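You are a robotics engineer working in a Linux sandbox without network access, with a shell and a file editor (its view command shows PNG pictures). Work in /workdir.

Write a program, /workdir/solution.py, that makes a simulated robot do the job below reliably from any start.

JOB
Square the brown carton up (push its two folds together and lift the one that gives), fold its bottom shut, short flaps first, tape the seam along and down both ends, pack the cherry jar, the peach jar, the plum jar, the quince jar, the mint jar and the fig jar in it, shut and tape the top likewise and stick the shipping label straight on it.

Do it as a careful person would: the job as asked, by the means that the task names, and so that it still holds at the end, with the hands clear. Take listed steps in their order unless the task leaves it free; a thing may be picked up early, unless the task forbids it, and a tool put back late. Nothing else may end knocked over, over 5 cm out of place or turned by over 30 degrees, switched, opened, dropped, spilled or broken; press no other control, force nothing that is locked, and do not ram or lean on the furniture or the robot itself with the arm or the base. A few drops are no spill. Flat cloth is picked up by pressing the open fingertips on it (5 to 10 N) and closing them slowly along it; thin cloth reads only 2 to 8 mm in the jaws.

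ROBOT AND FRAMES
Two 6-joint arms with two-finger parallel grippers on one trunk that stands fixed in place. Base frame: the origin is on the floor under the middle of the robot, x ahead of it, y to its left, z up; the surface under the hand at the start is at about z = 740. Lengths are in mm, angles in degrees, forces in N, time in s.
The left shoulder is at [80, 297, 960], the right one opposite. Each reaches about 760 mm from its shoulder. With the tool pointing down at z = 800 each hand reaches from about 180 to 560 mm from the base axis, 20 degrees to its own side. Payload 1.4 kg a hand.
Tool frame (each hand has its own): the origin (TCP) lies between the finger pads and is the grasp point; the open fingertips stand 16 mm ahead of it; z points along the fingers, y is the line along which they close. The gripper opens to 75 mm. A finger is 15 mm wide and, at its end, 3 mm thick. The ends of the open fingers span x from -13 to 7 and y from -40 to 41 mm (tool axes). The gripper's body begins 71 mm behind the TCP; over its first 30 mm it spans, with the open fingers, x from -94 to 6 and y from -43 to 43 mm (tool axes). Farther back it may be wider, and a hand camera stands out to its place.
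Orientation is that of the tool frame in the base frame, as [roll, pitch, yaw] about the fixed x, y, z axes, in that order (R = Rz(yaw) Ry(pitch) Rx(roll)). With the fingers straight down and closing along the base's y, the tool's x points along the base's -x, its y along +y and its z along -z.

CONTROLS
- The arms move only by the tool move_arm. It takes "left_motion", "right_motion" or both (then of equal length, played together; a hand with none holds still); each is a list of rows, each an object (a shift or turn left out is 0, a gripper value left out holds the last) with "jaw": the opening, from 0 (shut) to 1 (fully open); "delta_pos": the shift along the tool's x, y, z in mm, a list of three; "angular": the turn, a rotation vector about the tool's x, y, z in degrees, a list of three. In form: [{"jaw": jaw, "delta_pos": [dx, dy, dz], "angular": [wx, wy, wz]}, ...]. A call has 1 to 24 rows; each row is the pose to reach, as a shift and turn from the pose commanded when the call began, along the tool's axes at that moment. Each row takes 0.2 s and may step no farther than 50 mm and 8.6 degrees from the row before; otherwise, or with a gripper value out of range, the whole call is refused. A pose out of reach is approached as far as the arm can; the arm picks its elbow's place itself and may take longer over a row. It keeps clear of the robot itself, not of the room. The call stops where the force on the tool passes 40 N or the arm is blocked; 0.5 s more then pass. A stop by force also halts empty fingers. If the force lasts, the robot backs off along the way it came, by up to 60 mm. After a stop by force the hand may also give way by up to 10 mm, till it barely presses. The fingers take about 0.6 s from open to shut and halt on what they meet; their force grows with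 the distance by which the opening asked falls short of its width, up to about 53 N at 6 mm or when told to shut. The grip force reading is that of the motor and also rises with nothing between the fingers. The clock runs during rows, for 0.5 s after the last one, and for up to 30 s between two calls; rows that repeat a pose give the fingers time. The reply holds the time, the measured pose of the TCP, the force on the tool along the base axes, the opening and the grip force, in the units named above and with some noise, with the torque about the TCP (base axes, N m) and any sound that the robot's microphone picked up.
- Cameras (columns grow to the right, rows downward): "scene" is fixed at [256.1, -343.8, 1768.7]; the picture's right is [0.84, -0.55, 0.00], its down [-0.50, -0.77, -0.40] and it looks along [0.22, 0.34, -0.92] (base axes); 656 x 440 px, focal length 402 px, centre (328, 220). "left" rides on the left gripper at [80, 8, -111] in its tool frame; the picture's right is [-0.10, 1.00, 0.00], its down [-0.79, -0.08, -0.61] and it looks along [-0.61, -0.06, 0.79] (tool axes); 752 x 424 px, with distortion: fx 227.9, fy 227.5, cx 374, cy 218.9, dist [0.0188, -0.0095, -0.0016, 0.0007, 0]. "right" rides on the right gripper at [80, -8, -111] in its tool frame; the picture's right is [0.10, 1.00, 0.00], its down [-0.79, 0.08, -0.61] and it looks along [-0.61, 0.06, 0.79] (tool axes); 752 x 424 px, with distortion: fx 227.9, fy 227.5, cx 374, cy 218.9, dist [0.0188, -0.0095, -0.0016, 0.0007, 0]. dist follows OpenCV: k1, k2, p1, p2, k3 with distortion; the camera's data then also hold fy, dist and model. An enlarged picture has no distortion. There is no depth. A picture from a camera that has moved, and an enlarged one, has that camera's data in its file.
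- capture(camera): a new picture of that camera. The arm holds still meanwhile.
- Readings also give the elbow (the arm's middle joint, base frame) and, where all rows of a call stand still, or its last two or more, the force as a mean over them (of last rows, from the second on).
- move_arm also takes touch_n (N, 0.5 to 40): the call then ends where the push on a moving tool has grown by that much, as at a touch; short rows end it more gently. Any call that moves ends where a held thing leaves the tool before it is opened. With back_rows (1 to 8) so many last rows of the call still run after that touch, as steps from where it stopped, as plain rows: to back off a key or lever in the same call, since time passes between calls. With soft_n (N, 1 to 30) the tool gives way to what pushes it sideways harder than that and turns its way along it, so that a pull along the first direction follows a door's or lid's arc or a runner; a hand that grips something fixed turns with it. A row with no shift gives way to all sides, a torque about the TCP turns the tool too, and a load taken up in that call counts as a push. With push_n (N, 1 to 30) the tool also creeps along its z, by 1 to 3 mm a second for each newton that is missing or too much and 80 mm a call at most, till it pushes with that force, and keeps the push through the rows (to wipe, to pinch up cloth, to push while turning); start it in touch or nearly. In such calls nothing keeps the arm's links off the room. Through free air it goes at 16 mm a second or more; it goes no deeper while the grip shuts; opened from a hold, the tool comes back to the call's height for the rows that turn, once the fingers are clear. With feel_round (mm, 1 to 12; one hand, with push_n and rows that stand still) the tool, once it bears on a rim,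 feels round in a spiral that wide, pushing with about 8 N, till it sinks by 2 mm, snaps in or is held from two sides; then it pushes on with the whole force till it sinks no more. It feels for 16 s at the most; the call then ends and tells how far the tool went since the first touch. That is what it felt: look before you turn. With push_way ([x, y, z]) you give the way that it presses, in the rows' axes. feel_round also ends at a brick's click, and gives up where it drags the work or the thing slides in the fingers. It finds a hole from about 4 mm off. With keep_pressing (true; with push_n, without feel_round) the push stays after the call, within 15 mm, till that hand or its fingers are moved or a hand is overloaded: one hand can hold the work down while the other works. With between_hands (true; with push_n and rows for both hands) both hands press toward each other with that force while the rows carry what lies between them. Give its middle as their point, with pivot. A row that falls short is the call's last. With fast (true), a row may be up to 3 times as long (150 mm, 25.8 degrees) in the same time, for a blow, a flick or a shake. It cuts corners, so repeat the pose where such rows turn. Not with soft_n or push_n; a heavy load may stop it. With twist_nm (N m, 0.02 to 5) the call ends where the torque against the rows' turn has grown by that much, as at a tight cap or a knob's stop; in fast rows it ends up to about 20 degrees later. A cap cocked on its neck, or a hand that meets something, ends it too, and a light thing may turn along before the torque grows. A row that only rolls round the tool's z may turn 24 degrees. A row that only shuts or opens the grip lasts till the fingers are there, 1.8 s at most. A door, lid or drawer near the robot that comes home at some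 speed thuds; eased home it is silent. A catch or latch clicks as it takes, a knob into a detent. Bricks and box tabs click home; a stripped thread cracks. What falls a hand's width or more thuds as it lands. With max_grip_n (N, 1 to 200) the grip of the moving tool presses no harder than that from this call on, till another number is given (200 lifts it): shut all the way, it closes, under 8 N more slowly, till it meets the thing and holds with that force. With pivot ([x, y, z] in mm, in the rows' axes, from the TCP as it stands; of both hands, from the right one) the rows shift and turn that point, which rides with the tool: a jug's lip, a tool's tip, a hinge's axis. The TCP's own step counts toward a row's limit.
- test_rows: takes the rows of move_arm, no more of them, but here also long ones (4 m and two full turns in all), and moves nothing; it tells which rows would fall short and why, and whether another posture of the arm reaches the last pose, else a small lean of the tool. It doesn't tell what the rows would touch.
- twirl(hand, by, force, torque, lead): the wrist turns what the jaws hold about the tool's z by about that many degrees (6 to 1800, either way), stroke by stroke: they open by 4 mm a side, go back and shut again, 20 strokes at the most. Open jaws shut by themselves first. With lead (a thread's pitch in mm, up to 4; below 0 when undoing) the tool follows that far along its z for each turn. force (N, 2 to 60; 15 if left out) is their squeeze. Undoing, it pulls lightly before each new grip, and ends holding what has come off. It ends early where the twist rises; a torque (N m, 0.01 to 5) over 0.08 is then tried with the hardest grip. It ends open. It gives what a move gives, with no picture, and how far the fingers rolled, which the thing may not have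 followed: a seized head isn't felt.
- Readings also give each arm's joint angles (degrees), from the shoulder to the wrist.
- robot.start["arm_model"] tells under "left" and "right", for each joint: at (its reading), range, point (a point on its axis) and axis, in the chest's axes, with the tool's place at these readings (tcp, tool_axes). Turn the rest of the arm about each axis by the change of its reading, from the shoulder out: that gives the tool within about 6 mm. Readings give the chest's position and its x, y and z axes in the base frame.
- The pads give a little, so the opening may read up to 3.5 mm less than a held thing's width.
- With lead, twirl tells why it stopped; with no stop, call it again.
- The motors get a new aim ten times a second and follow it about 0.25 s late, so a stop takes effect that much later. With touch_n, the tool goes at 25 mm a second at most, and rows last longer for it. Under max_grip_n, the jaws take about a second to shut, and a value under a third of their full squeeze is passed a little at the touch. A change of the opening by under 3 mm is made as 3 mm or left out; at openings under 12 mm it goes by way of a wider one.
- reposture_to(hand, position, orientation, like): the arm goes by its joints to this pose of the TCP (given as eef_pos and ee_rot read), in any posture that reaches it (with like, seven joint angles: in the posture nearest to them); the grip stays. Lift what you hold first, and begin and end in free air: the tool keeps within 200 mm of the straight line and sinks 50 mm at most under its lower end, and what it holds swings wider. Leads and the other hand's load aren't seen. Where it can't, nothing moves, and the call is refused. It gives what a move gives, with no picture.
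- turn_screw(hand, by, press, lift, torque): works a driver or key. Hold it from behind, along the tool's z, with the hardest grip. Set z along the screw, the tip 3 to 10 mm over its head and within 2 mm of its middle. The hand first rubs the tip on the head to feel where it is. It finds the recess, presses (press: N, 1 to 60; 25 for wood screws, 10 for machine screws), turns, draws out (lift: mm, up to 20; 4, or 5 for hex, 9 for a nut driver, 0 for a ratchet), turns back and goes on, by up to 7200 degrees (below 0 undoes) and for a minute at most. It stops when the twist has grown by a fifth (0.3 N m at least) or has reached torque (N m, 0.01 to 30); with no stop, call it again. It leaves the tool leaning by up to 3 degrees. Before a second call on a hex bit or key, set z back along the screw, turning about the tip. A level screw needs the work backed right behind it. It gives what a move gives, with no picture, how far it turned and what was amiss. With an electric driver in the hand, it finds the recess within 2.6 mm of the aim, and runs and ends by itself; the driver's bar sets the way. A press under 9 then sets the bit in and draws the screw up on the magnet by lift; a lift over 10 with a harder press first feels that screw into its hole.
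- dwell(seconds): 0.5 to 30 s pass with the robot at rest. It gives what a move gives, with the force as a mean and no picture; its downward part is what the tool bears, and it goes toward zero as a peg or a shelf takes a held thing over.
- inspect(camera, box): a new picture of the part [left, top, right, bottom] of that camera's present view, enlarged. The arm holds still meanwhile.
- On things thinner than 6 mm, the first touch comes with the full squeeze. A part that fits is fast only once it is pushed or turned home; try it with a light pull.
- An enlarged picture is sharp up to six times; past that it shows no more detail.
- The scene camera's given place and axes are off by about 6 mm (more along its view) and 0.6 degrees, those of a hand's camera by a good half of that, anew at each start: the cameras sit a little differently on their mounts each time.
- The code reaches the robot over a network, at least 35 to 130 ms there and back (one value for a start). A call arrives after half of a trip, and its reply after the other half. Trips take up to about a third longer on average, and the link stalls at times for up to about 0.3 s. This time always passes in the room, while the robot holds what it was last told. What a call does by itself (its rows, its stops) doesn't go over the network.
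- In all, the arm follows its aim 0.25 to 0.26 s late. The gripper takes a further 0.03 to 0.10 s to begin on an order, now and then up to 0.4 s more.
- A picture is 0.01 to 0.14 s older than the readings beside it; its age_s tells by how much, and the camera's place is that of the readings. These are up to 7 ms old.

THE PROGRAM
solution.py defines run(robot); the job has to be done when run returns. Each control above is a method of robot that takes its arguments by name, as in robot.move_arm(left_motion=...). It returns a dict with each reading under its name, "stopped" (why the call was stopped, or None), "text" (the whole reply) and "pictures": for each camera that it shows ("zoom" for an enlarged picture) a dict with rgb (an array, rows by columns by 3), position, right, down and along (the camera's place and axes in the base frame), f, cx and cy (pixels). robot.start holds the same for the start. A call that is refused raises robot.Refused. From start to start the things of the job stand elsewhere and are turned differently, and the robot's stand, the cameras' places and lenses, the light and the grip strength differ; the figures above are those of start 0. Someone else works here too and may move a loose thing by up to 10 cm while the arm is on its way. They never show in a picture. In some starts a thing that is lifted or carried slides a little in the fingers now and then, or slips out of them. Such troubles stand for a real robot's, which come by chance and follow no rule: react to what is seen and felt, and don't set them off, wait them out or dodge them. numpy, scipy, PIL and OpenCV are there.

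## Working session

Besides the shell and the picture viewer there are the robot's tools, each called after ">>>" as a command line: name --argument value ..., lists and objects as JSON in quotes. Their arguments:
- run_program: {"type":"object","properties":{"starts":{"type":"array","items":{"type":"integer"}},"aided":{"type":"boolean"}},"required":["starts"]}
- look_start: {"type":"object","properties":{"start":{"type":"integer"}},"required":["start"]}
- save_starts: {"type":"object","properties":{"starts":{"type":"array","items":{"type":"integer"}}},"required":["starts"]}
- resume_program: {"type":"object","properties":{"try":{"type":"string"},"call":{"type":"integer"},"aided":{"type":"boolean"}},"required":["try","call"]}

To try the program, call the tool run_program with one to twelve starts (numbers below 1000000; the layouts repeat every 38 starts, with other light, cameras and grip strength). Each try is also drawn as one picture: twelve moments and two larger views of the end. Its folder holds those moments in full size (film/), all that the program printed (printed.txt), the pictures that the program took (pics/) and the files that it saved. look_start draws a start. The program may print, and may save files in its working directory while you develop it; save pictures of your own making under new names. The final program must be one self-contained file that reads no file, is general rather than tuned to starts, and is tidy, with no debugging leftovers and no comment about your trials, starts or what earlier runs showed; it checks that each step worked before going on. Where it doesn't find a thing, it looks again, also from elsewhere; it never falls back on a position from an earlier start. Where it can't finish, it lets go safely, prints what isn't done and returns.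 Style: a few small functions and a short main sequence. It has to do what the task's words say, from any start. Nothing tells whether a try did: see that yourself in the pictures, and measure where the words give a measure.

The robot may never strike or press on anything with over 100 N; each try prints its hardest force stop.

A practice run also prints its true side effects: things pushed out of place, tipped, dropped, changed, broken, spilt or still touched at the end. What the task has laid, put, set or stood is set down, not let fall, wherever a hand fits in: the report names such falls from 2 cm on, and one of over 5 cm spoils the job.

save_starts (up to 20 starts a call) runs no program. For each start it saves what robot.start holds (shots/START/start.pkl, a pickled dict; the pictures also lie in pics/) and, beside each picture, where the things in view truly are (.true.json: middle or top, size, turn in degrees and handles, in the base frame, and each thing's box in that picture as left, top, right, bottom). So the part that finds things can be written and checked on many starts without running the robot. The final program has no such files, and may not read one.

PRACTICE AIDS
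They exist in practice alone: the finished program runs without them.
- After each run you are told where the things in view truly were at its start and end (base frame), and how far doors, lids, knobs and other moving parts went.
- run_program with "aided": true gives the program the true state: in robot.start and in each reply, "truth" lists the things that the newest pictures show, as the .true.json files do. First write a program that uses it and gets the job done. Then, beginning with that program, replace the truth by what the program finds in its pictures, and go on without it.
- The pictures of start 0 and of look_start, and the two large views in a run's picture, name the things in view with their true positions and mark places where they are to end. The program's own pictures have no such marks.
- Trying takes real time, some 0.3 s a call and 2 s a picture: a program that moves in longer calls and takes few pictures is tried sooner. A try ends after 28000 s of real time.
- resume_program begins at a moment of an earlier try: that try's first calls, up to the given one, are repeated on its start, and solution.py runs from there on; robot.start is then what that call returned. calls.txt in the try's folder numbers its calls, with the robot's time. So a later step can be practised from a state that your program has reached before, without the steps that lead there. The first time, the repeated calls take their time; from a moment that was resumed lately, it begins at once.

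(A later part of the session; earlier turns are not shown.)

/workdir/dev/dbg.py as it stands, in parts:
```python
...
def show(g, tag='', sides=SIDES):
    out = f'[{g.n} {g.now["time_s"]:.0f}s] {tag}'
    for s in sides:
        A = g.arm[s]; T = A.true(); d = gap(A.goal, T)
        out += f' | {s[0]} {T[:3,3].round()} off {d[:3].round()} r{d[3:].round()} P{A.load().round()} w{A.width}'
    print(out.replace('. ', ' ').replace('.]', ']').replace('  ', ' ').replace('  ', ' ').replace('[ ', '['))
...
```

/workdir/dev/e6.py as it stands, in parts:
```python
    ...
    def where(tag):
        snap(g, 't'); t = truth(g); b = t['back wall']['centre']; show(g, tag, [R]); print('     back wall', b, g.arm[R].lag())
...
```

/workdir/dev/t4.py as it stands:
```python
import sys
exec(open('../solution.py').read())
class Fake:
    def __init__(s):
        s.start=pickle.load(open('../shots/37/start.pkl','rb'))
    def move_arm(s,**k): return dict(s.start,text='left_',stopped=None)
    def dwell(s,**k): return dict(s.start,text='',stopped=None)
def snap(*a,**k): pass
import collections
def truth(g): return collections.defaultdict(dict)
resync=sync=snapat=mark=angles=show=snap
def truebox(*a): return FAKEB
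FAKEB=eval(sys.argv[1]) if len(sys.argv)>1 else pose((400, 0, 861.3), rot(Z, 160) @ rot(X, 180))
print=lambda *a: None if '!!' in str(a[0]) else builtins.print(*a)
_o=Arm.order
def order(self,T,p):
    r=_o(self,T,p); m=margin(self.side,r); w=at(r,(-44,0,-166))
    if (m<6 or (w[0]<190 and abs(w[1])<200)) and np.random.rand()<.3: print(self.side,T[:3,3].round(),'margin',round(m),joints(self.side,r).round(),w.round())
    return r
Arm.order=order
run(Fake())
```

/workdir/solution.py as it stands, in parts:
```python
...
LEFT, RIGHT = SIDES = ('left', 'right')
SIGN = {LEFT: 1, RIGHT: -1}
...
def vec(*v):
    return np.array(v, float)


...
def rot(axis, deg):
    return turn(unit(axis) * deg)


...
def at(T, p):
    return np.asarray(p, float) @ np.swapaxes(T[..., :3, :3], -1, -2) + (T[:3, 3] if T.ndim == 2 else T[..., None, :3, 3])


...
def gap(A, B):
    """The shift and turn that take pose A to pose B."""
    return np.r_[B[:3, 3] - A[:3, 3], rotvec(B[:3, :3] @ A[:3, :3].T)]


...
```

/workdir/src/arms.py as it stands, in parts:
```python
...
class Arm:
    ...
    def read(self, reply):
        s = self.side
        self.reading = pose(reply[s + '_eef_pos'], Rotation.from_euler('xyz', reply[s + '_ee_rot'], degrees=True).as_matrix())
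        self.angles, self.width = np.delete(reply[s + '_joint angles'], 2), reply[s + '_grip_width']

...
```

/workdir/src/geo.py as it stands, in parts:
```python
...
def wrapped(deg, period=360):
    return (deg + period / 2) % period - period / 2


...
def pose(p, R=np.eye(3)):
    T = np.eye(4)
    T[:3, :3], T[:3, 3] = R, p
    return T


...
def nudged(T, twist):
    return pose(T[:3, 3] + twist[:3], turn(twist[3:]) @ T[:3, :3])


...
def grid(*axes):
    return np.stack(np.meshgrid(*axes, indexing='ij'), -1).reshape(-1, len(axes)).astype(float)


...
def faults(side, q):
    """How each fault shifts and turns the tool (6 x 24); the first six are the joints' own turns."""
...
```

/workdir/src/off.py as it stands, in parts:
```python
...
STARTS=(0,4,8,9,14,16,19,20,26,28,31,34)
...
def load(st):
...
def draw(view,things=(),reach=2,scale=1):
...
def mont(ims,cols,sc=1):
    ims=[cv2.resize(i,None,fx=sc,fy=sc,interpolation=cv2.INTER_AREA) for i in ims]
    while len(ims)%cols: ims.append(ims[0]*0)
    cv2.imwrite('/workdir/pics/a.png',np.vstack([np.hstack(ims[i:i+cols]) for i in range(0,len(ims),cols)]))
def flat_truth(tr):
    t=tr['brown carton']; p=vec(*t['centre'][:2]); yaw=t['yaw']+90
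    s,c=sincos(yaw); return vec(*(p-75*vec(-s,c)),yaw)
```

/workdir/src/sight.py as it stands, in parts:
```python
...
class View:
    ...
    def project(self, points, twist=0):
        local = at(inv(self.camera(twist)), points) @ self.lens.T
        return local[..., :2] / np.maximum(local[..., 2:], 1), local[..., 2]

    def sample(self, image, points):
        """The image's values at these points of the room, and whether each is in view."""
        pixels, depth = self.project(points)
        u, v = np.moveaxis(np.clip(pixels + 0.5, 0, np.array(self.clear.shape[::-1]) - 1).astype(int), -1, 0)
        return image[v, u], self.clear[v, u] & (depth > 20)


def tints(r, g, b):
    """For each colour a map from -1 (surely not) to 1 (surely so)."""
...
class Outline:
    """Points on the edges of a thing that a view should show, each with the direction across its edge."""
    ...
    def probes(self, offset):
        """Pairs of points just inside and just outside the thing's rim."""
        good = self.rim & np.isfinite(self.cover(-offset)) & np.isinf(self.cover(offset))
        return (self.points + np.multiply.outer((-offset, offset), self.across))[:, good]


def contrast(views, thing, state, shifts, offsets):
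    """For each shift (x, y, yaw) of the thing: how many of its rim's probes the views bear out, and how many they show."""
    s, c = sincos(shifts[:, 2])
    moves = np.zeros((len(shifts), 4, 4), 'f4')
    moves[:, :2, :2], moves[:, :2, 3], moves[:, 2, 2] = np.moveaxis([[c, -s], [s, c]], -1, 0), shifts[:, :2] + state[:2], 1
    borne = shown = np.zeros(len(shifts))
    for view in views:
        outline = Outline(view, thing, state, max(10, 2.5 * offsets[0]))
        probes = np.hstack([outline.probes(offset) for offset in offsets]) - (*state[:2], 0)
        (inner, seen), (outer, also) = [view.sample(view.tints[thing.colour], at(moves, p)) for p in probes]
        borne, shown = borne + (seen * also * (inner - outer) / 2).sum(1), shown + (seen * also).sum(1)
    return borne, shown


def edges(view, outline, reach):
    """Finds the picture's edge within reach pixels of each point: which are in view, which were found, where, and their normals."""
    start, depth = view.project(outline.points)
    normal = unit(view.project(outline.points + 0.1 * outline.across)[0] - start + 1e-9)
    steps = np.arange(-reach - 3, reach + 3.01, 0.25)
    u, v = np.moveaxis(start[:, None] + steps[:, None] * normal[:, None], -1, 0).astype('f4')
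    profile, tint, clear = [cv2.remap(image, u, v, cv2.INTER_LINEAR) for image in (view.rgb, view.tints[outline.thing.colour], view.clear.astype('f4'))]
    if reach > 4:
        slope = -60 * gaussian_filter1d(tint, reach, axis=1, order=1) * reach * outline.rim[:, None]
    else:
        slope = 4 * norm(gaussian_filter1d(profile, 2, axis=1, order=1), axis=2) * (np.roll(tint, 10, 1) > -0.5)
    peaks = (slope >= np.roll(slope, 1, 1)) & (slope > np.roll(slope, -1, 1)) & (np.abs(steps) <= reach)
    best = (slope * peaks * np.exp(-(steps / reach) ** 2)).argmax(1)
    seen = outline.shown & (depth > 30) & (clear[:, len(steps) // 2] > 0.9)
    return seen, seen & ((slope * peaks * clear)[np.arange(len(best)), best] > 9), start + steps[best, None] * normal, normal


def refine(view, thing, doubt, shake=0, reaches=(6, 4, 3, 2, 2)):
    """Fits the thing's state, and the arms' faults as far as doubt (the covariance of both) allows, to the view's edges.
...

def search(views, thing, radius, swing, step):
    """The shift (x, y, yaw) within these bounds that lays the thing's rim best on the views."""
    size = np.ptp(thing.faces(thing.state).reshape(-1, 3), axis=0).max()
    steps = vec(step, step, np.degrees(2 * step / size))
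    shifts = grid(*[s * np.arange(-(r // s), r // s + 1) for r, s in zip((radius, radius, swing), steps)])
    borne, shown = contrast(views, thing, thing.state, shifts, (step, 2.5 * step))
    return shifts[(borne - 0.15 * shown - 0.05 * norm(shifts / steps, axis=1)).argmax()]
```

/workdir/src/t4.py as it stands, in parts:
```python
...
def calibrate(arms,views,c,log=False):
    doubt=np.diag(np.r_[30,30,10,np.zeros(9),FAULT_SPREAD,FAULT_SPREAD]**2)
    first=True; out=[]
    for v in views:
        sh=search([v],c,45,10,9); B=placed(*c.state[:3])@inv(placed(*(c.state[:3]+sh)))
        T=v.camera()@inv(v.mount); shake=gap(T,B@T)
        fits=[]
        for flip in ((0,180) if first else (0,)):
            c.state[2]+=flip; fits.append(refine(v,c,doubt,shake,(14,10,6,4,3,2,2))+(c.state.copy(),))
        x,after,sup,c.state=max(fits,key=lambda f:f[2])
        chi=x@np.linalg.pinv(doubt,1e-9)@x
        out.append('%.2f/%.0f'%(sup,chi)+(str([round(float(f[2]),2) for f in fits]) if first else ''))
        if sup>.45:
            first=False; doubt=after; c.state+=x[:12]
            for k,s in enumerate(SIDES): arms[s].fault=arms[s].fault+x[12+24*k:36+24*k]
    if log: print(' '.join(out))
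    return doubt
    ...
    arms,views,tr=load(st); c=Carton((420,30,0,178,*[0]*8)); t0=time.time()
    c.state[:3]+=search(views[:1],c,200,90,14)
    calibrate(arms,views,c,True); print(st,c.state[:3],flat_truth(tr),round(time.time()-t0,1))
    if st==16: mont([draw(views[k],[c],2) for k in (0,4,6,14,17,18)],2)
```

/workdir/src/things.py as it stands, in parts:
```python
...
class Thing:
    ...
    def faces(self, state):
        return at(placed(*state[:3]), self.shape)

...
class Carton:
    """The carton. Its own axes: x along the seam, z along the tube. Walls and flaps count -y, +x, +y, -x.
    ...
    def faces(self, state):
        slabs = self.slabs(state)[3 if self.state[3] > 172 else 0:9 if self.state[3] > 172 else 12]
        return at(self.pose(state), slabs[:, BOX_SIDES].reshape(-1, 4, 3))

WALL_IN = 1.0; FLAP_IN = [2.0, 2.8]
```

```bash
cd /workdir/src; sed -i 's/WALL_IN = 1.0; FLAP_IN = \[2.0, 2.8\]/WALL_IN = 0.0; FLAP_IN = [2.0, 2.8]/' things.py; cat > t9.py <<'E'
__name__='x'; exec(open('t4.py').read())
ims=[];D=[]
for st in STARTS:
    arms,views,tr=load(st); c=Carton((*flat_truth(tr),178,*[0]*8)); calibrate(arms,views,c)
    S=pickle.load(open(f'/workdir/shots/{st}/start.pkl','rb'))
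    for s,v in ((LEFT,views[2]),(RIGHT,views[12])):
        F=v.faults; tool=nudged(v.tool,F[:,:18]@arms[s].fault[:18])
        P=np.array([(7,39,16),(7,-39,16),(7,0,16)],float)
        pred=v.project(at(tool,P))[0]; l=at(inv(v.mount),P)@v.lens.T; nom=l[:,:2]/l[:,2:]
        p=S['pictures'][s]; im=cv2.undistort(p['rgb'],v.lens,p['dist']); g=im.max(2).astype(float)
        meas=[]
        for k in (0,1):
            u0,v0=nom[k].round().astype(int); w=cv2.resize(g[v0-14:v0+14,u0-14:u0+14],None,fx=8,fy=8,interpolation=cv2.INTER_CUBIC)
            th=(np.percentile(w,3)+np.median(w[:30]))/2; ys,xs=np.nonzero(w<th); top=ys<ys.min()+20
            meas.append((u0-14+(xs[top].mean()+.5)/8-.5,v0-14+(ys.min())/8-.5))
        meas=np.array(meas); f=lambda a:np.r_[a[:2].mean(0),norm(a[0]-a[1])]
        D.append(np.r_[f(meas)-f(nom),f(meas)-f(pred)]); print(st,s[0],D[-1],arms[s].fault[18:21])
        if st<9: ims.append(cv2.resize(im[165:235,290:460,::-1],None,fx=4,fy=4,interpolation=cv2.INTER_CUBIC))
D=np.array(D); print(np.median(D[0::2],0),np.median(D[1::2],0),1.48*np.median(abs(D[0::2]-np.median(D[0::2],0)),0),1.48*np.median(abs(D[1::2]-np.median(D[1::2],0)),0)); mont(ims,2)
E
python3 t9.py
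```

```text
0 l [-0.6  3.1  7.7  1.6 -3.1  2.1] [-0.1  0.7  8.3]
0 r [-3.  -6.7 13.4  0.  -7.8 10.3] [-0.5  1.5  3.8]
4 l [ 7.  -5.8  0.4  4.1 -8.4 -1.1] [ 0.3 -1.4  2.2]
4 r [ 12.2 -12.5   1.   10.7 -22.4   2.3] [ 5.8 -2.   2.7]
8 l [ 1.4 -5.5  8.4 -2.8 -7.8  9. ] [ 1.7 -2.8  0. ]
8 r [-7.1  2.1  0.2 -2.7  2.2  1.2] [ 1.9  2.  -0.5]
9 l [  3.7 -14.6   8.1   7.3 -24.1   3. ] [1.4 1.6 8.7]
9 r [ 1.2 -2.3  1.7  2.4 -7.3  8.8] [ 7.1  0.9 -5.7]
14 l [ 5.3  0.4  5.   5.7  3.2 -1.1] [-5.1  0.3  5.1]
14 r [-10.2   3.9   3.2  -3.7   1.8   0.5] [-0.2  3.6  3.3]
16 l [  5.2 -14.4   2.2   4.9 -11.9  -2.9] [-4.9 -1.3  3.7]
16 r [-7.2 -8.3  9.9  0.3 -3.   6.7] [-2.7  4.3  1.3]
19 l [ -9.6 -14.4   7.4 -14.7 -14.1   7.5] [ 0.4 -2.8 -0.4]
19 r [-1.1  1.3 -1.9 -3.1  0.3  1.1] [ 2.4 -0.4 -2.6]
20 l [ 7.7 -6.3 -5.1  4.7 -8.1 -4.7] [ 0.9 -2.9 -0.1]
20 r [-3.6  5.2 -2.7 -2.5  1.3  1. ] [ 4.8 -0.  -2.3]
26 l [ -5.1  -7.4 -13.   -6.3  -7.4 -18.2] [-3.3 -2.2  5. ]
26 r [-1.5  4.6 -2.8 -3.3  2.7  0.9] [ 2.8 -1.1 -3.4]
28 l [  8.9 -12.2   5.6   9.6 -18.9   5.3] [2.7 0.1 2.9]
28 r [-0.9 -6.4 10.8  4.3 -9.4 12.6] [ 2.3  3.2 -1.5]
31 l [ 2.1 -7.8 17.7  9.6 -5.9 14.9] [-3.8  3.8  1.3]
31 r [-1.3 -5.3  7.5  0.4 -3.4  4.3] [-2.6  1.8  2.6]
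34 l [ 5.   1.4 -3.8  0.3 -4.6 -5.3] [ 3.1 -2.4  4.1]
34 r [-9.9 -9.9  4.9 -3.8 -3.3 -3.5] [-6.8  3.5  6.1]
[ 4.3 -6.8  5.3  4.4 -8.   0.5] [-2.2 -3.8  2.5 -1.2 -3.2  1.8] [4.1 9.4 4.6 5.2 5.5 7.4] [3.6 8.2 6.9 3.  6.7 2.8]
```

View /workdir/pics/a.png

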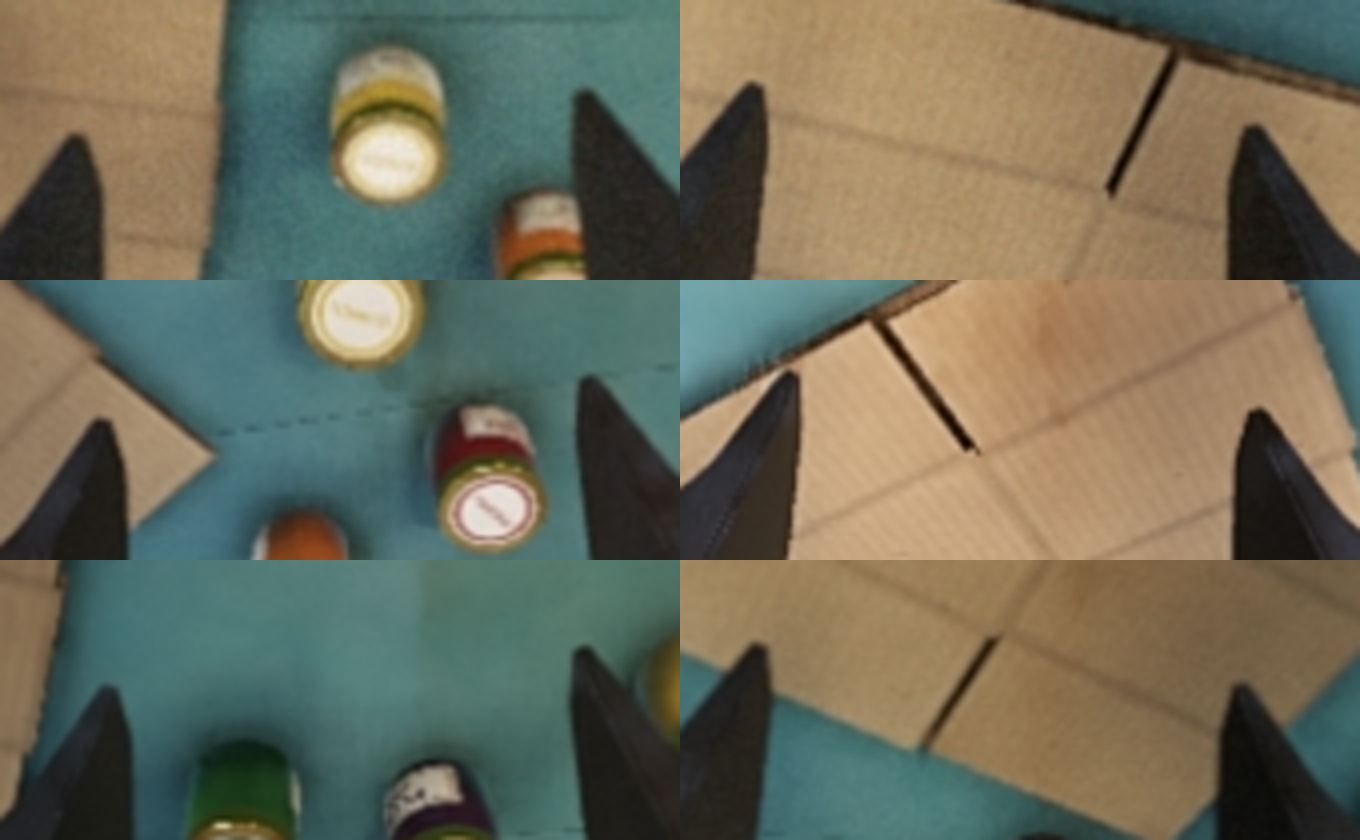

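```bash
cd /workdir/src; python3 - <<'E'
s=open('t9.py').read()
a=s.index("            u0,v0="); b=s.index("        meas=np.array")
s=s[:a]+"""            u0,v0=nom[k].round().astype(int); w=cv2.resize(cv2.GaussianBlur(g,(0,0),.5)[v0-14:v0+24,u0-19:u0+19],None,fx=8,fy=8,interpolation=cv2.INTER_CUBIC)
            dark=np.percentile(w[-60:],10); th=dark+.35*(np.median(w[:150])-dark); m=cv2.morphologyEx((w<th).astype('u1'),cv2.MORPH_OPEN,np.ones((15,15)))
            n,lab=cv2.connectedComponents(m); ys,xs=np.nonzero(lab==np.bincount(lab[-40:][lab[-40:]>0]).argmax()); top=ys<ys.min()+20
            meas.append((u0-19+(xs[top].mean()+.5)/8-.5,v0-14+(ys.min())/8-.5))
"""+s[b:]
open('t9.py','w').write(s)
E
python3 t9.py
```

```text
0 l [-0.6  3.8  7.9  1.6 -2.4  2.3] [-0.1  0.7  8.3]
0 r [-7.8  1.5  4.5 -4.7  0.4  1.5] [-0.5  1.5  3.8]
4 l [6.2 3.7 2.4 3.3 1.1 0.9] [ 0.3 -1.4  2.2]
4 r [-2.7  2.3 -2.9 -4.2 -7.6 -1.5] [ 5.8 -2.   2.7]
8 l [ 6.7  4.  -2.   2.5  1.7 -1.4] [ 1.7 -2.8  0. ]
8 r [-7.2  2.9  0.5 -2.7  2.9  1.4] [ 1.9  2.  -0.5]
9 l [-0.3  9.   7.2  3.4 -0.5  2.1] [1.4 1.6 8.7]
9 r [-3.2  4.9 -6.6 -2.  -0.1  0.5] [ 7.1  0.9 -5.7]
14 l [ 5.2  1.3  4.9  5.6  4.1 -1.2] [-5.1  0.3  5.1]
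14 r [-10.2   4.6   3.4  -3.8   2.6   0.7] [-0.2  3.6  3.3]
16 l [1.7 5.5 7.1 1.5 8.  2. ] [-4.9 -1.3  3.7]
16 r [-10.9  -1.1   4.1  -3.4   4.2   1. ] [-2.7  4.3  1.3]
19 l [ 7.5  1.  -0.8  2.4  1.3 -0.8] [ 0.4 -2.8 -0.4]
19 r [-1.1  1.9 -1.7 -3.2  1.   1.2] [ 2.4 -0.4 -2.6]
20 l [ 7.   2.2 -3.2  4.   0.4 -2.8] [ 0.9 -2.9 -0.1]
20 r [-3.6  6.  -2.7 -2.5  2.1  1. ] [ 4.8 -0.  -2.3]
26 l [ 4.5  0.9  3.5  3.2  0.8 -1.7] [-3.3 -2.2  5. ]
26 r [-1.5  5.1 -2.7 -3.3  3.2  1. ] [ 2.8 -1.1 -3.4]
28 l [ 8.8 -2.5 -2.7  9.5 -9.3 -3. ] [2.7 0.1 2.9]
28 r [-7.5  1.4 -1.8 -2.3 -1.7  0. ] [ 2.3  3.2 -1.5]
31 l [-4.4  0.3  3.1  3.1  2.2  0.2] [-3.8  3.8  1.3]
31 r [-3.   0.7  4.8 -1.4  2.6  1.6] [-2.6  1.8  2.6]
34 l [ 7.2  1.9  0.7  2.5 -4.  -0.8] [ 3.1 -2.4  4.1]
34 r [-7.6 -5.8 12.2 -1.4  0.8  3.7] [-6.8  3.5  6.1]
[ 5.7  2.1  2.7  3.2  0.9 -0.8] [-5.4  2.1 -0.6 -2.9  1.5  1. ] [2.4 2.4 5.9 1.  2.  2. ] [3.5 2.9 4.7 1.1 1.9 0.7]
```

```bash
cd /workdir/src; cat > t10.py <<'E'
__name__='x'; exec(open('t4.py').read())
acc={s:[] for s in SIDES}; acc2={s:[] for s in SIDES}
for st in STARTS:
    arms,views,tr=load(st); c=Carton((*flat_truth(tr),178,*[0]*8)); calibrate(arms,views,c)
    S=pickle.load(open(f'/workdir/shots/{st}/start.pkl','rb'))
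    for s,vs in ((LEFT,views[2:12]),(RIGHT,views[12:])):
        yy,zz=np.meshgrid(np.arange(-55,55.01,.125),np.arange(26,-14,-.125)); P=np.stack([7+0*yy,yy,zz],-1)
        v=vs[0]; tool=nudged(v.tool,v.faults[:,:18]@arms[s].fault[:18]); u=v.project(at(tool,P))[0].astype('f4')
        acc[s].append(cv2.remap(np.mean([w.rgb for w in vs],0),u,None,cv2.INTER_CUBIC))
        p=S['pictures'][s]; acc2[s].append(cv2.remap(cv2.undistort(p['rgb'],v.lens,p['dist']).astype('f4'),u,None,cv2.INTER_CUBIC))
ims=[]
for A in (acc,acc2):
  for s in SIDES:
    im=(np.median(A[s],0)*1.6).clip(0,255).astype('u1')[:,:,::-1].copy()
    for y in (-40,-37.5,0,37.5,40): cv2.line(im,(int((y+55)*8),0),(int((y+55)*8),400),(0,0,255),1)
    for z in (16,0): cv2.line(im,(0,(26-z)*8),(900,(26-z)*8),(0,0,255),1)
    ims.append(im)
mont(ims,2)
E
python3 t10.py
```

```text
(no output)
```

View /workdir/pics/a.png

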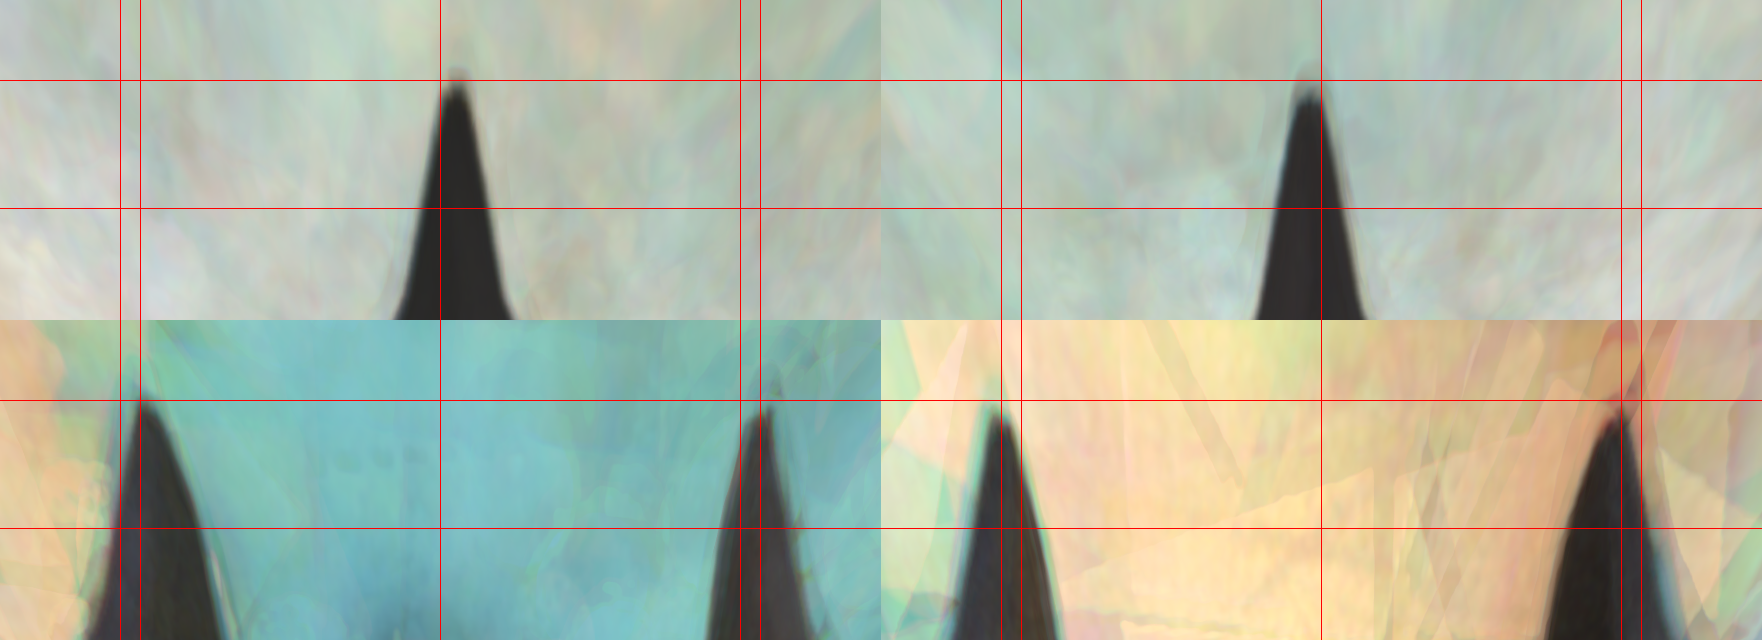

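```bash
cd /workdir/src; python3 - <<'E'
s=open('t10.py').read()
s=s.replace("; calibrate(arms,views,c)","""
    for s in SIDES: arms[s].fault[19]=-SIGN[s]*B
    d=calibrate(arms,views,c); print(st,[(arms[s].fault[18:24]*(1,1,1,10,10,10)) for s in SIDES],np.sqrt(d.diagonal()[30:36])*(1,1,1,10,10,10))""").replace("acc={s","B=4; acc={s",1)
open('t10.py','w').write(s)
E
python3 t10.py
```

```text
0 [array([-0.4,  0. ,  8.3, -2.2, -1.4, -2.9]), array([-0.5,  2.1,  3.8, -1.6, -2.5,  0.7])] [0.6 0.9 1.2 1.1 1.1 3.3]
4 [array([ 0.4, -2. ,  2.5,  1. ,  2. , -0.3]), array([ 5.8, -1.4,  2.9, -2.1, -0.3,  2.3])] [0.6 0.9 1.1 1.  1.1 3.3]
8 [array([ 1.6, -3.5,  0. , -2. ,  0.6, -0.6]), array([ 1.8,  2.9, -0.6, -2.4, -4.2,  0.6])] [0.6 1.  1.3 1.2 1.2 3.3]
9 [array([ 1.4,  1. ,  9. , -2.1,  1.1, -3.3]), array([ 7.1,  1.4, -5.6, -0.8,  0.7,  2.9])] [0.6 0.9 1.1 1.1 1.1 3.3]
14 [array([-5.1, -0.4,  5.2,  3.9,  1.3, -1.2]), array([-0.3,  4.2,  3.3, -0.8,  1. , -0.2])] [0.6 0.9 1.2 1.2 1.2 3.3]
16 [array([-4.6, -1.9,  3.8, -1.9,  3. , -0.8]), array([-2.8,  5. ,  1.4, -3. , -3.1, -1.1])] [0.6 0.9 1.1 1.1 1.1 3.3]
19 [array([ 0.2, -3.4, -0.2,  0.2,  0.9,  0.8]), array([ 2.4,  0.3, -2.5,  5.6, -1.4,  2.1])] [0.7 0.9 1.2 1.1 1.2 3.3]
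20 [array([ 0.9, -3.5, -0.2, -5.9,  2.5, -0.1]), array([ 4.8,  0.6, -2.4, -0.3, -1.9,  1.2])] [0.7 0.9 1.2 1.1 1.2 3.3]
26 [array([-3.1, -3.1,  5. , -7.3,  1.1, -0.3]), array([ 2.8, -0.5, -3.4,  1.1,  1.5,  1.7])] [0.6 0.9 1.2 1.1 1.2 3.3]
28 [array([ 2.9, -2.4,  3.1, -7.3,  2.6, -0.3]), array([ 2.4,  3.8, -1.5,  0.1,  2.5,  1.4])] [0.6 0.9 1.2 1.2 1.2 3.3]
31 [array([-6.6, -0.8,  4.3, -9. ,  4.5, -1.3]), array([-1.9,  2.9,  2.6,  4.1,  0.5,  1.1])] [0.7 1.  1.3 1.2 1.2 3.3]
34 [array([ 3. , -3.2,  4.1, -1.2, -2.2,  0.8]), array([-6.8,  4.1,  6.1, -3.7, -2.4, -0.3])] [0.6 0.9 1.2 1.1 1.1 3.3]
```

```bash
cd /workdir/src; cat > t6.py <<'E'
__name__='x'; exec(open('t4.py').read())
for st in STARTS:
    arms,views,tr=load(st); line=f'{st:2d}'
    for vs in (views[:1],views[1:2],views[:2]):
        c=Carton((420,30,0,178,*[0]*8)); c.state[:3]+=search(vs,c,200,90,14); d=c.state[:3]-flat_truth(tr); d[2]=wrapped(d[2],180); line+=f' {d.round()}'
    print(line)
    if st==31: cv2.imwrite('../pics/a.png',np.hstack([((v.tints['card']+1)*127*np.where(v.clear,1,.3)).astype('u1') for v in views[:2]]))
E
python3 t6.py
```

```text
 0 [-24.  15.  -3.] [-10. -13.  -3.] [-24.  15.  -3.]
 4 [ 11. -10.  -0.] [-17. -10.  -0.] [ -3. -10.  -0.]
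 8 [ -3. -16.  -1.] [-17. -30.   3.] [-17. -16.  -1.]
 9 [ -8. -10.  -3.] [-22.   4.  10.] [ -8. -10.  -3.]
14 [18. -5.  2.] [-10.  -5.  -2.] [ 4. -5.  2.]
16 [ 10. -14.   2.] [10. 14. -3.] [10. -0. -3.]
19 [ 10. -14.   5.] [10. 14.  1.] [10.  0.  1.]
20 [ -9. -28.   1.] [-9. 14. -3.] [ -9. -14.   1.]
26 [-17.  13.   3.] [-31. -29.  -6.] [-31.  13.   3.]
28 [-12.  18.   2.] [16. 18.  6.] [ 2. 18.  2.]
31 [-86. 114.  -6.] [-30. -12.   3.] [-30. -12.   3.]
34 [-14.  17.   4.] [-14. -11.  -0.] [-14.   3.   4.]
```

View /workdir/pics/a.png

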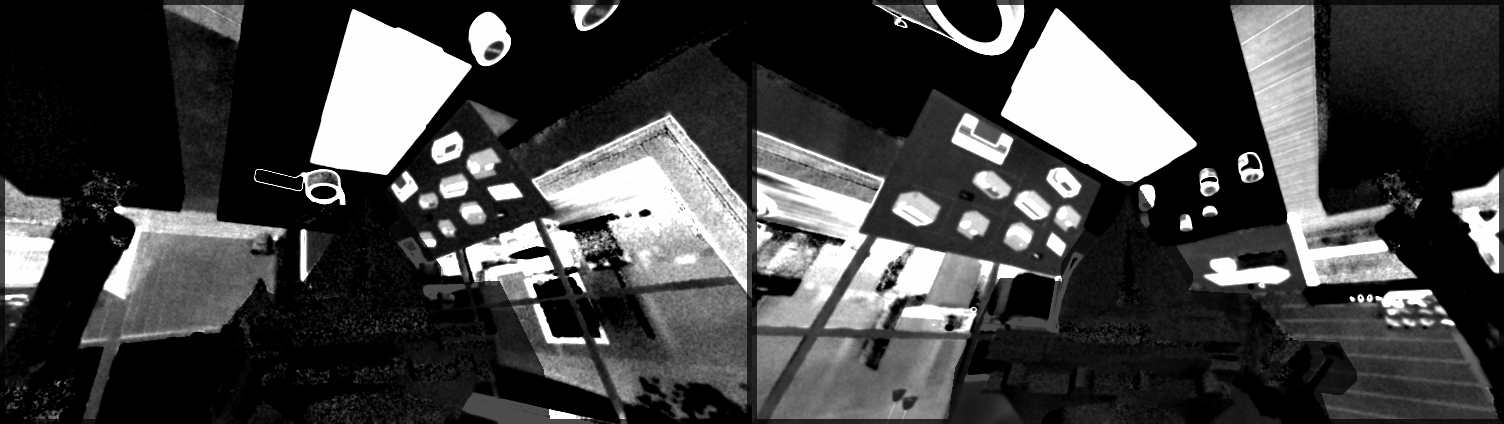

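```bash
cd /workdir/src; cat > t6.py <<'E'
__name__='x'; exec(open('t4.py').read())
arms,views,tr=load(31); c=Carton((420,30,0,178,*[0]*8)); v=views[0]
sh=grid(np.arange(-200,200,14),np.arange(-200,200,14),np.arange(-90,90,4.3)); b,n=contrast([v],c,c.state,sh,(14,35))
for k in np.argsort(-(b-.15*n))[:5]: print(sh[k]+c.state[:3],b[k],n[k])
m=norm(sh[:,:2]+c.state[:2]-flat_truth(tr)[:2],axis=1)<45; k=np.argmax(np.where(m,b,-99)); print(sh[k]+c.state[:3],b[k],n[k])
o=Outline(v,c,c.state,35); im=draw(v,[],2,2)
for off in (14,35):
  P=o.probes(off)-(*c.state[:2],0); P=at(pose((*(c.state[:2]+sh[k,:2]),0),rot(Z,sh[k,2])),P)
  for p,col in zip(P,((0,255,0),(0,0,255))):
    for u in v.project(p)[0]: cv2.circle(im,tuple((u*2).astype(int).tolist()),3,col,-1)
cv2.imwrite('../pics/a.png',im[:500,400:1200])
E
python3 t6.py
```

```text
[430.   68.    8.9] 33.07173538208008 49.0
[430.   68.    4.6] 32.965301513671875 51.0
[444.   82.    8.9] 31.77960968017578 49.0
[444.   54.   13.2] 31.58201026916504 49.0
[430.   12.    8.9] 32.61702346801758 56.0
[486.   -2.   26.1] 21.41936492919922 61.0
```

View /workdir/pics/a.png

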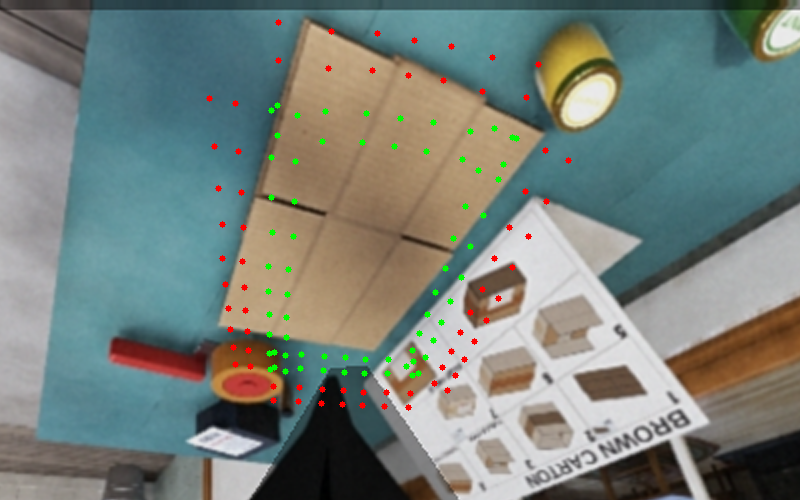

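```bash
cd /workdir/src; python3 - <<'E'
s=open('sight.py').read()
a=s.index("def contrast("); b=s.index("def edges(")
s=s[:a]+'''def contrast(views, thing, moves, offsets):
    """For each of these moves of the thing: how many probes of its rim the views bear out, and how many they show."""
    borne = shown = np.zeros(len(moves))
    for view in views:
        outline = Outline(view, thing, thing.state, max(10, 2.5 * offsets[0]))
        probes = np.hstack([outline.probes(offset) for offset in offsets])
        (inner, seen), (outer, also) = [view.sample(view.tints[thing.colour], at(moves, p)) for p in probes]
        borne, shown = borne + (seen * also * (inner - outer) / 2).sum(1), shown + (seen * also).sum(1)
    return borne, shown


def moves_about(centre, shifts, turns):
    moves = np.tile(np.eye(4), (len(turns), 1, 1))
    moves[:, :3, :3] = Rotation.from_rotvec(turns, degrees=True).as_matrix()
    moves[:, :3, 3] = centre - moves[:, :3, :3] @ centre + shifts
    return moves


def spread(bounds, steps):
    return grid(*[step * np.arange(-(bound // step), bound // step + 1) for bound, step in zip(bounds, steps)])


def search(views, thing, radius, swing, step):
    """The shift (x, y, yaw) within these bounds that lays the thing's rim best on the views."""
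    size = np.ptp(thing.faces(thing.state).reshape(-1, 3), axis=0).max()
    steps = vec(step, step, np.degrees(2 * step / size))
    shifts = spread((radius, radius, swing), steps)
    borne, shown = contrast(views, thing, moves_about(vec(*thing.state[:2], 0), shifts * (1, 1, 0), shifts * Z), (step, 2.5 * step))
    return shifts[(borne - 0.15 * shown - 0.05 * norm(shifts / steps, axis=1)).argmax()]


def aim_error(view, thing):
    """The twist of the hand, about its camera, that lays the thing's rim best on the view."""
    camera = view.camera()
    turns = spread((11, 11, 8), (1.2, 1.2, 2)) @ camera[:3, :3].T
    moves = moves_about(camera[:3, 3], 0, turns)
    borne, shown = contrast([view], thing, moves, (10, 25))
    return gap(view.tool, inv(moves[(borne - 0.15 * shown - 0.1 * norm(turns, axis=1)).argmax()]) @ view.tool)


'''+s[b:s.index("\n\ndef search(")]
open('sight.py','w').write(s)
s=open('t4.py').read()
a=s.index("        sh=search("); b=s.index("        fits=[]")
s=s[:a]+s[b:]
s=s.replace("c.state[2]+=flip; fits.append(refine(v,c,doubt,shake,","c.state[2]+=flip; c.state[:2]+=0; fits.append(refine(v,c,doubt,aim_error(v,c),").replace("if sup>.45","if sup>(.7 if first else .55)").replace("search(views[:1],c","search(views[:2],c").replace("np.r_[30,30,10","np.r_[50,50,10")
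s=s.replace("    if st==16: mont([draw(views[k],[c],2) for k in (0,4,6,14,17,18)],2)","    FF+=[arms[s].fault*np.r_[np.ones(24)] for s in SIDES]\n  FF=np.array(FF); np.set_printoptions(precision=2)\n  for k in (0,1): print(FF[k::2].mean(0))\n  print(FF.std(0)); print(abs(FF).max(0))").replace("  for st in STARTS:","  FF=[]\n  for st in STARTS:")
open('t4.py','w').write(s)
E
python3 t4.py
```

```text
0.99/3[0.99, 0.63] 0.91/3 0.95/8 1.00/4 0.86/14 0.98/7 0.94/5 0.84/2 0.90/4 0.99/2 0.99/1 0.82/2 0.99/2 0.97/3 0.99/2 1.00/1 1.00/4 0.87/1 0.98/5 0.88/4 1.00/5 0.98/0
0 [470.    1.9  -9.8] [472.    1.1 -10. ] 5.6
0.96/2[0.96, 0.48] 0.99/2 0.98/7 0.98/1 0.94/13 0.98/1 0.97/0 0.90/5 0.95/1 1.00/3 0.99/1 0.97/2 0.91/3 0.89/7 0.85/5 1.00/3 0.79/7 0.84/5 0.85/6 0.99/3 0.95/4 0.99/1
4 [474.2 -11.6  35.3] [479.  -16.4  35. ] 5.4
0.88/1[0.88, 0.69] 0.98/3 0.90/1 0.85/1 0.80/5 0.98/1 0.93/8 0.96/1 0.97/9 0.99/1 0.50/2 0.92/1 0.90/3 0.95/7 0.92/2 0.96/2 1.00/3 0.99/2 0.94/4 0.98/1 0.00/0 0.98/1
8 [338.1 -37.6 -24.3] [339.3 -38.  -25. ] 5.3
1.00/1[1.0, 0.64] 0.98/14 0.85/10 1.00/2 0.93/3 0.99/3 0.99/8 0.93/3 0.99/2 1.00/2 1.00/3 0.99/1 0.99/6 1.00/8 0.99/2 1.00/1 0.91/2 0.98/2 0.94/2 0.98/1 0.96/2 0.96/1
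9 [512.1  42.    3.3] [511.9  40.1   3. ] 4.5
0.99/1[0.99, 0.59] 0.94/1 0.99/5 0.99/8 0.87/4 1.00/2 0.92/0 0.95/4 0.86/8 1.00/1 0.68/2 0.99/3 0.95/2 1.00/1 0.98/3 0.99/2 1.00/4 0.97/3 0.95/6 1.00/1 0.23/0 0.93/1
14 [338.4 -18.9  11.3] [346.3 -20.6  11. ] 4.5
0.95/1[0.95, 0.6] 0.92/3 0.96/2 0.95/5 0.74/21 0.99/4 0.79/2 0.85/2 0.83/3 0.92/1 0.28/5 0.96/2 1.00/2 0.97/5 0.84/3 0.98/1 0.99/4 0.96/1 0.99/3 0.90/3 0.99/4 0.97/1
16 [439.3 -56.3  -5.5] [452.2 -53.6  -6. ] 4.0
0.98/2[0.98, 0.5] 0.98/4 0.94/6 0.98/1 0.90/3 0.99/1 0.98/1 0.93/4 0.96/2 0.99/1 0.28/0 1.00/4 1.00/2 0.99/6 0.74/3 0.99/2 0.99/4 0.93/2 0.99/1 1.00/1 0.94/2 0.99/2
19 [359.2 -52.2  33.6] [367.9 -54.2  34. ] 4.2
0.99/4[0.99, 0.61] 0.95/2 0.95/4 1.00/0 0.93/8 0.99/2 0.99/1 0.98/3 0.86/7 0.98/1 0.57/2 1.00/2 0.86/5 0.90/4 0.98/2 0.92/4 0.98/3 0.82/1 0.86/5 0.99/1 0.07/0 0.82/1
20 [324.2  13.4  -1.9] [330.7  16.   -1. ] 5.3
0.91/4[0.91, 0.66] 0.99/10 0.97/17 0.88/7 0.82/4 0.98/3 0.89/9 0.81/23 0.94/8 0.86/3 0.82/2 0.94/4 0.99/4 0.97/5 0.97/2 0.99/1 0.98/0 0.97/2 0.98/7 0.97/2 0.57/8 0.65/1
26 [484.  129.8  85. ] [478.6 129.2  84. ] 5.9
0.99/2[0.99, 0.65] 0.87/3 0.89/7 0.85/4 0.73/6 0.97/2 0.99/4 0.91/4 0.88/4 0.99/2 0.96/2 0.84/4 0.92/8 0.78/7 0.92/2 0.99/7 0.99/1 0.88/8 0.86/5 0.87/2 0.07/0 0.98/1
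28 [394.4  35.2 -29.1] [403.8  39.8 -28. ] 6.6
0.94/10[0.94, 0.61] 0.99/1 0.85/12 0.92/5 0.89/9 0.99/18 0.90/8 0.80/2 0.90/5 0.93/5 0.76/5 0.90/2 1.00/5 1.00/3 0.84/19 1.00/1 0.99/3 0.69/17 0.97/8 0.82/1 0.89/5 0.97/3
31 [526.4 -29.    9.9] [520.  -27.9  10. ] 6.8
1.00/4[1.0, 0.71] 0.93/4 0.87/7 0.86/4 0.84/1 1.00/7 0.93/3 0.82/7 0.85/1 0.96/1 0.98/0 0.84/2 1.00/4 0.95/9 0.99/1 0.98/2 1.00/5 0.88/1 0.99/3 0.88/3 1.00/6 0.98/1
34 [475.4 -43.8 -16.9] [476.1 -42.7 -17. ] 6.2
[ 0.18 -0.53 -0.43  0.33  0.2  -0.17  0.05  0.    0.66  0.51  0.86  0.98 -1.56 -0.19 -0.08 -1.44 -2.08  0.42 -0.62 -0.81  3.3  -0.17  0.11  0.04]
[ 0.5   0.09 -0.69 -0.09  0.71  1.06  0.04  0.11  0.58  0.34 -0.93 -0.99 -0.02  0.01 -0.44 -0.24 -0.77 -0.26  1.17  1.46  0.3  -0.08 -0.09 -0.04]
[0.53 0.58 0.82 2.13 1.14 2.83 0.02 0.11 0.25 0.23 3.93 2.95 2.08 0.25 0.29 1.3  1.16 1.06 3.41 2.31 3.58 0.27 0.21 0.13]
[1.24 1.62 2.37 5.81 2.91 7.23 0.1  0.28 1.36 1.   6.52 7.91 4.62 0.87 0.82 4.   5.06 3.04 7.05 4.36 8.88 0.64 0.44 0.25]
```

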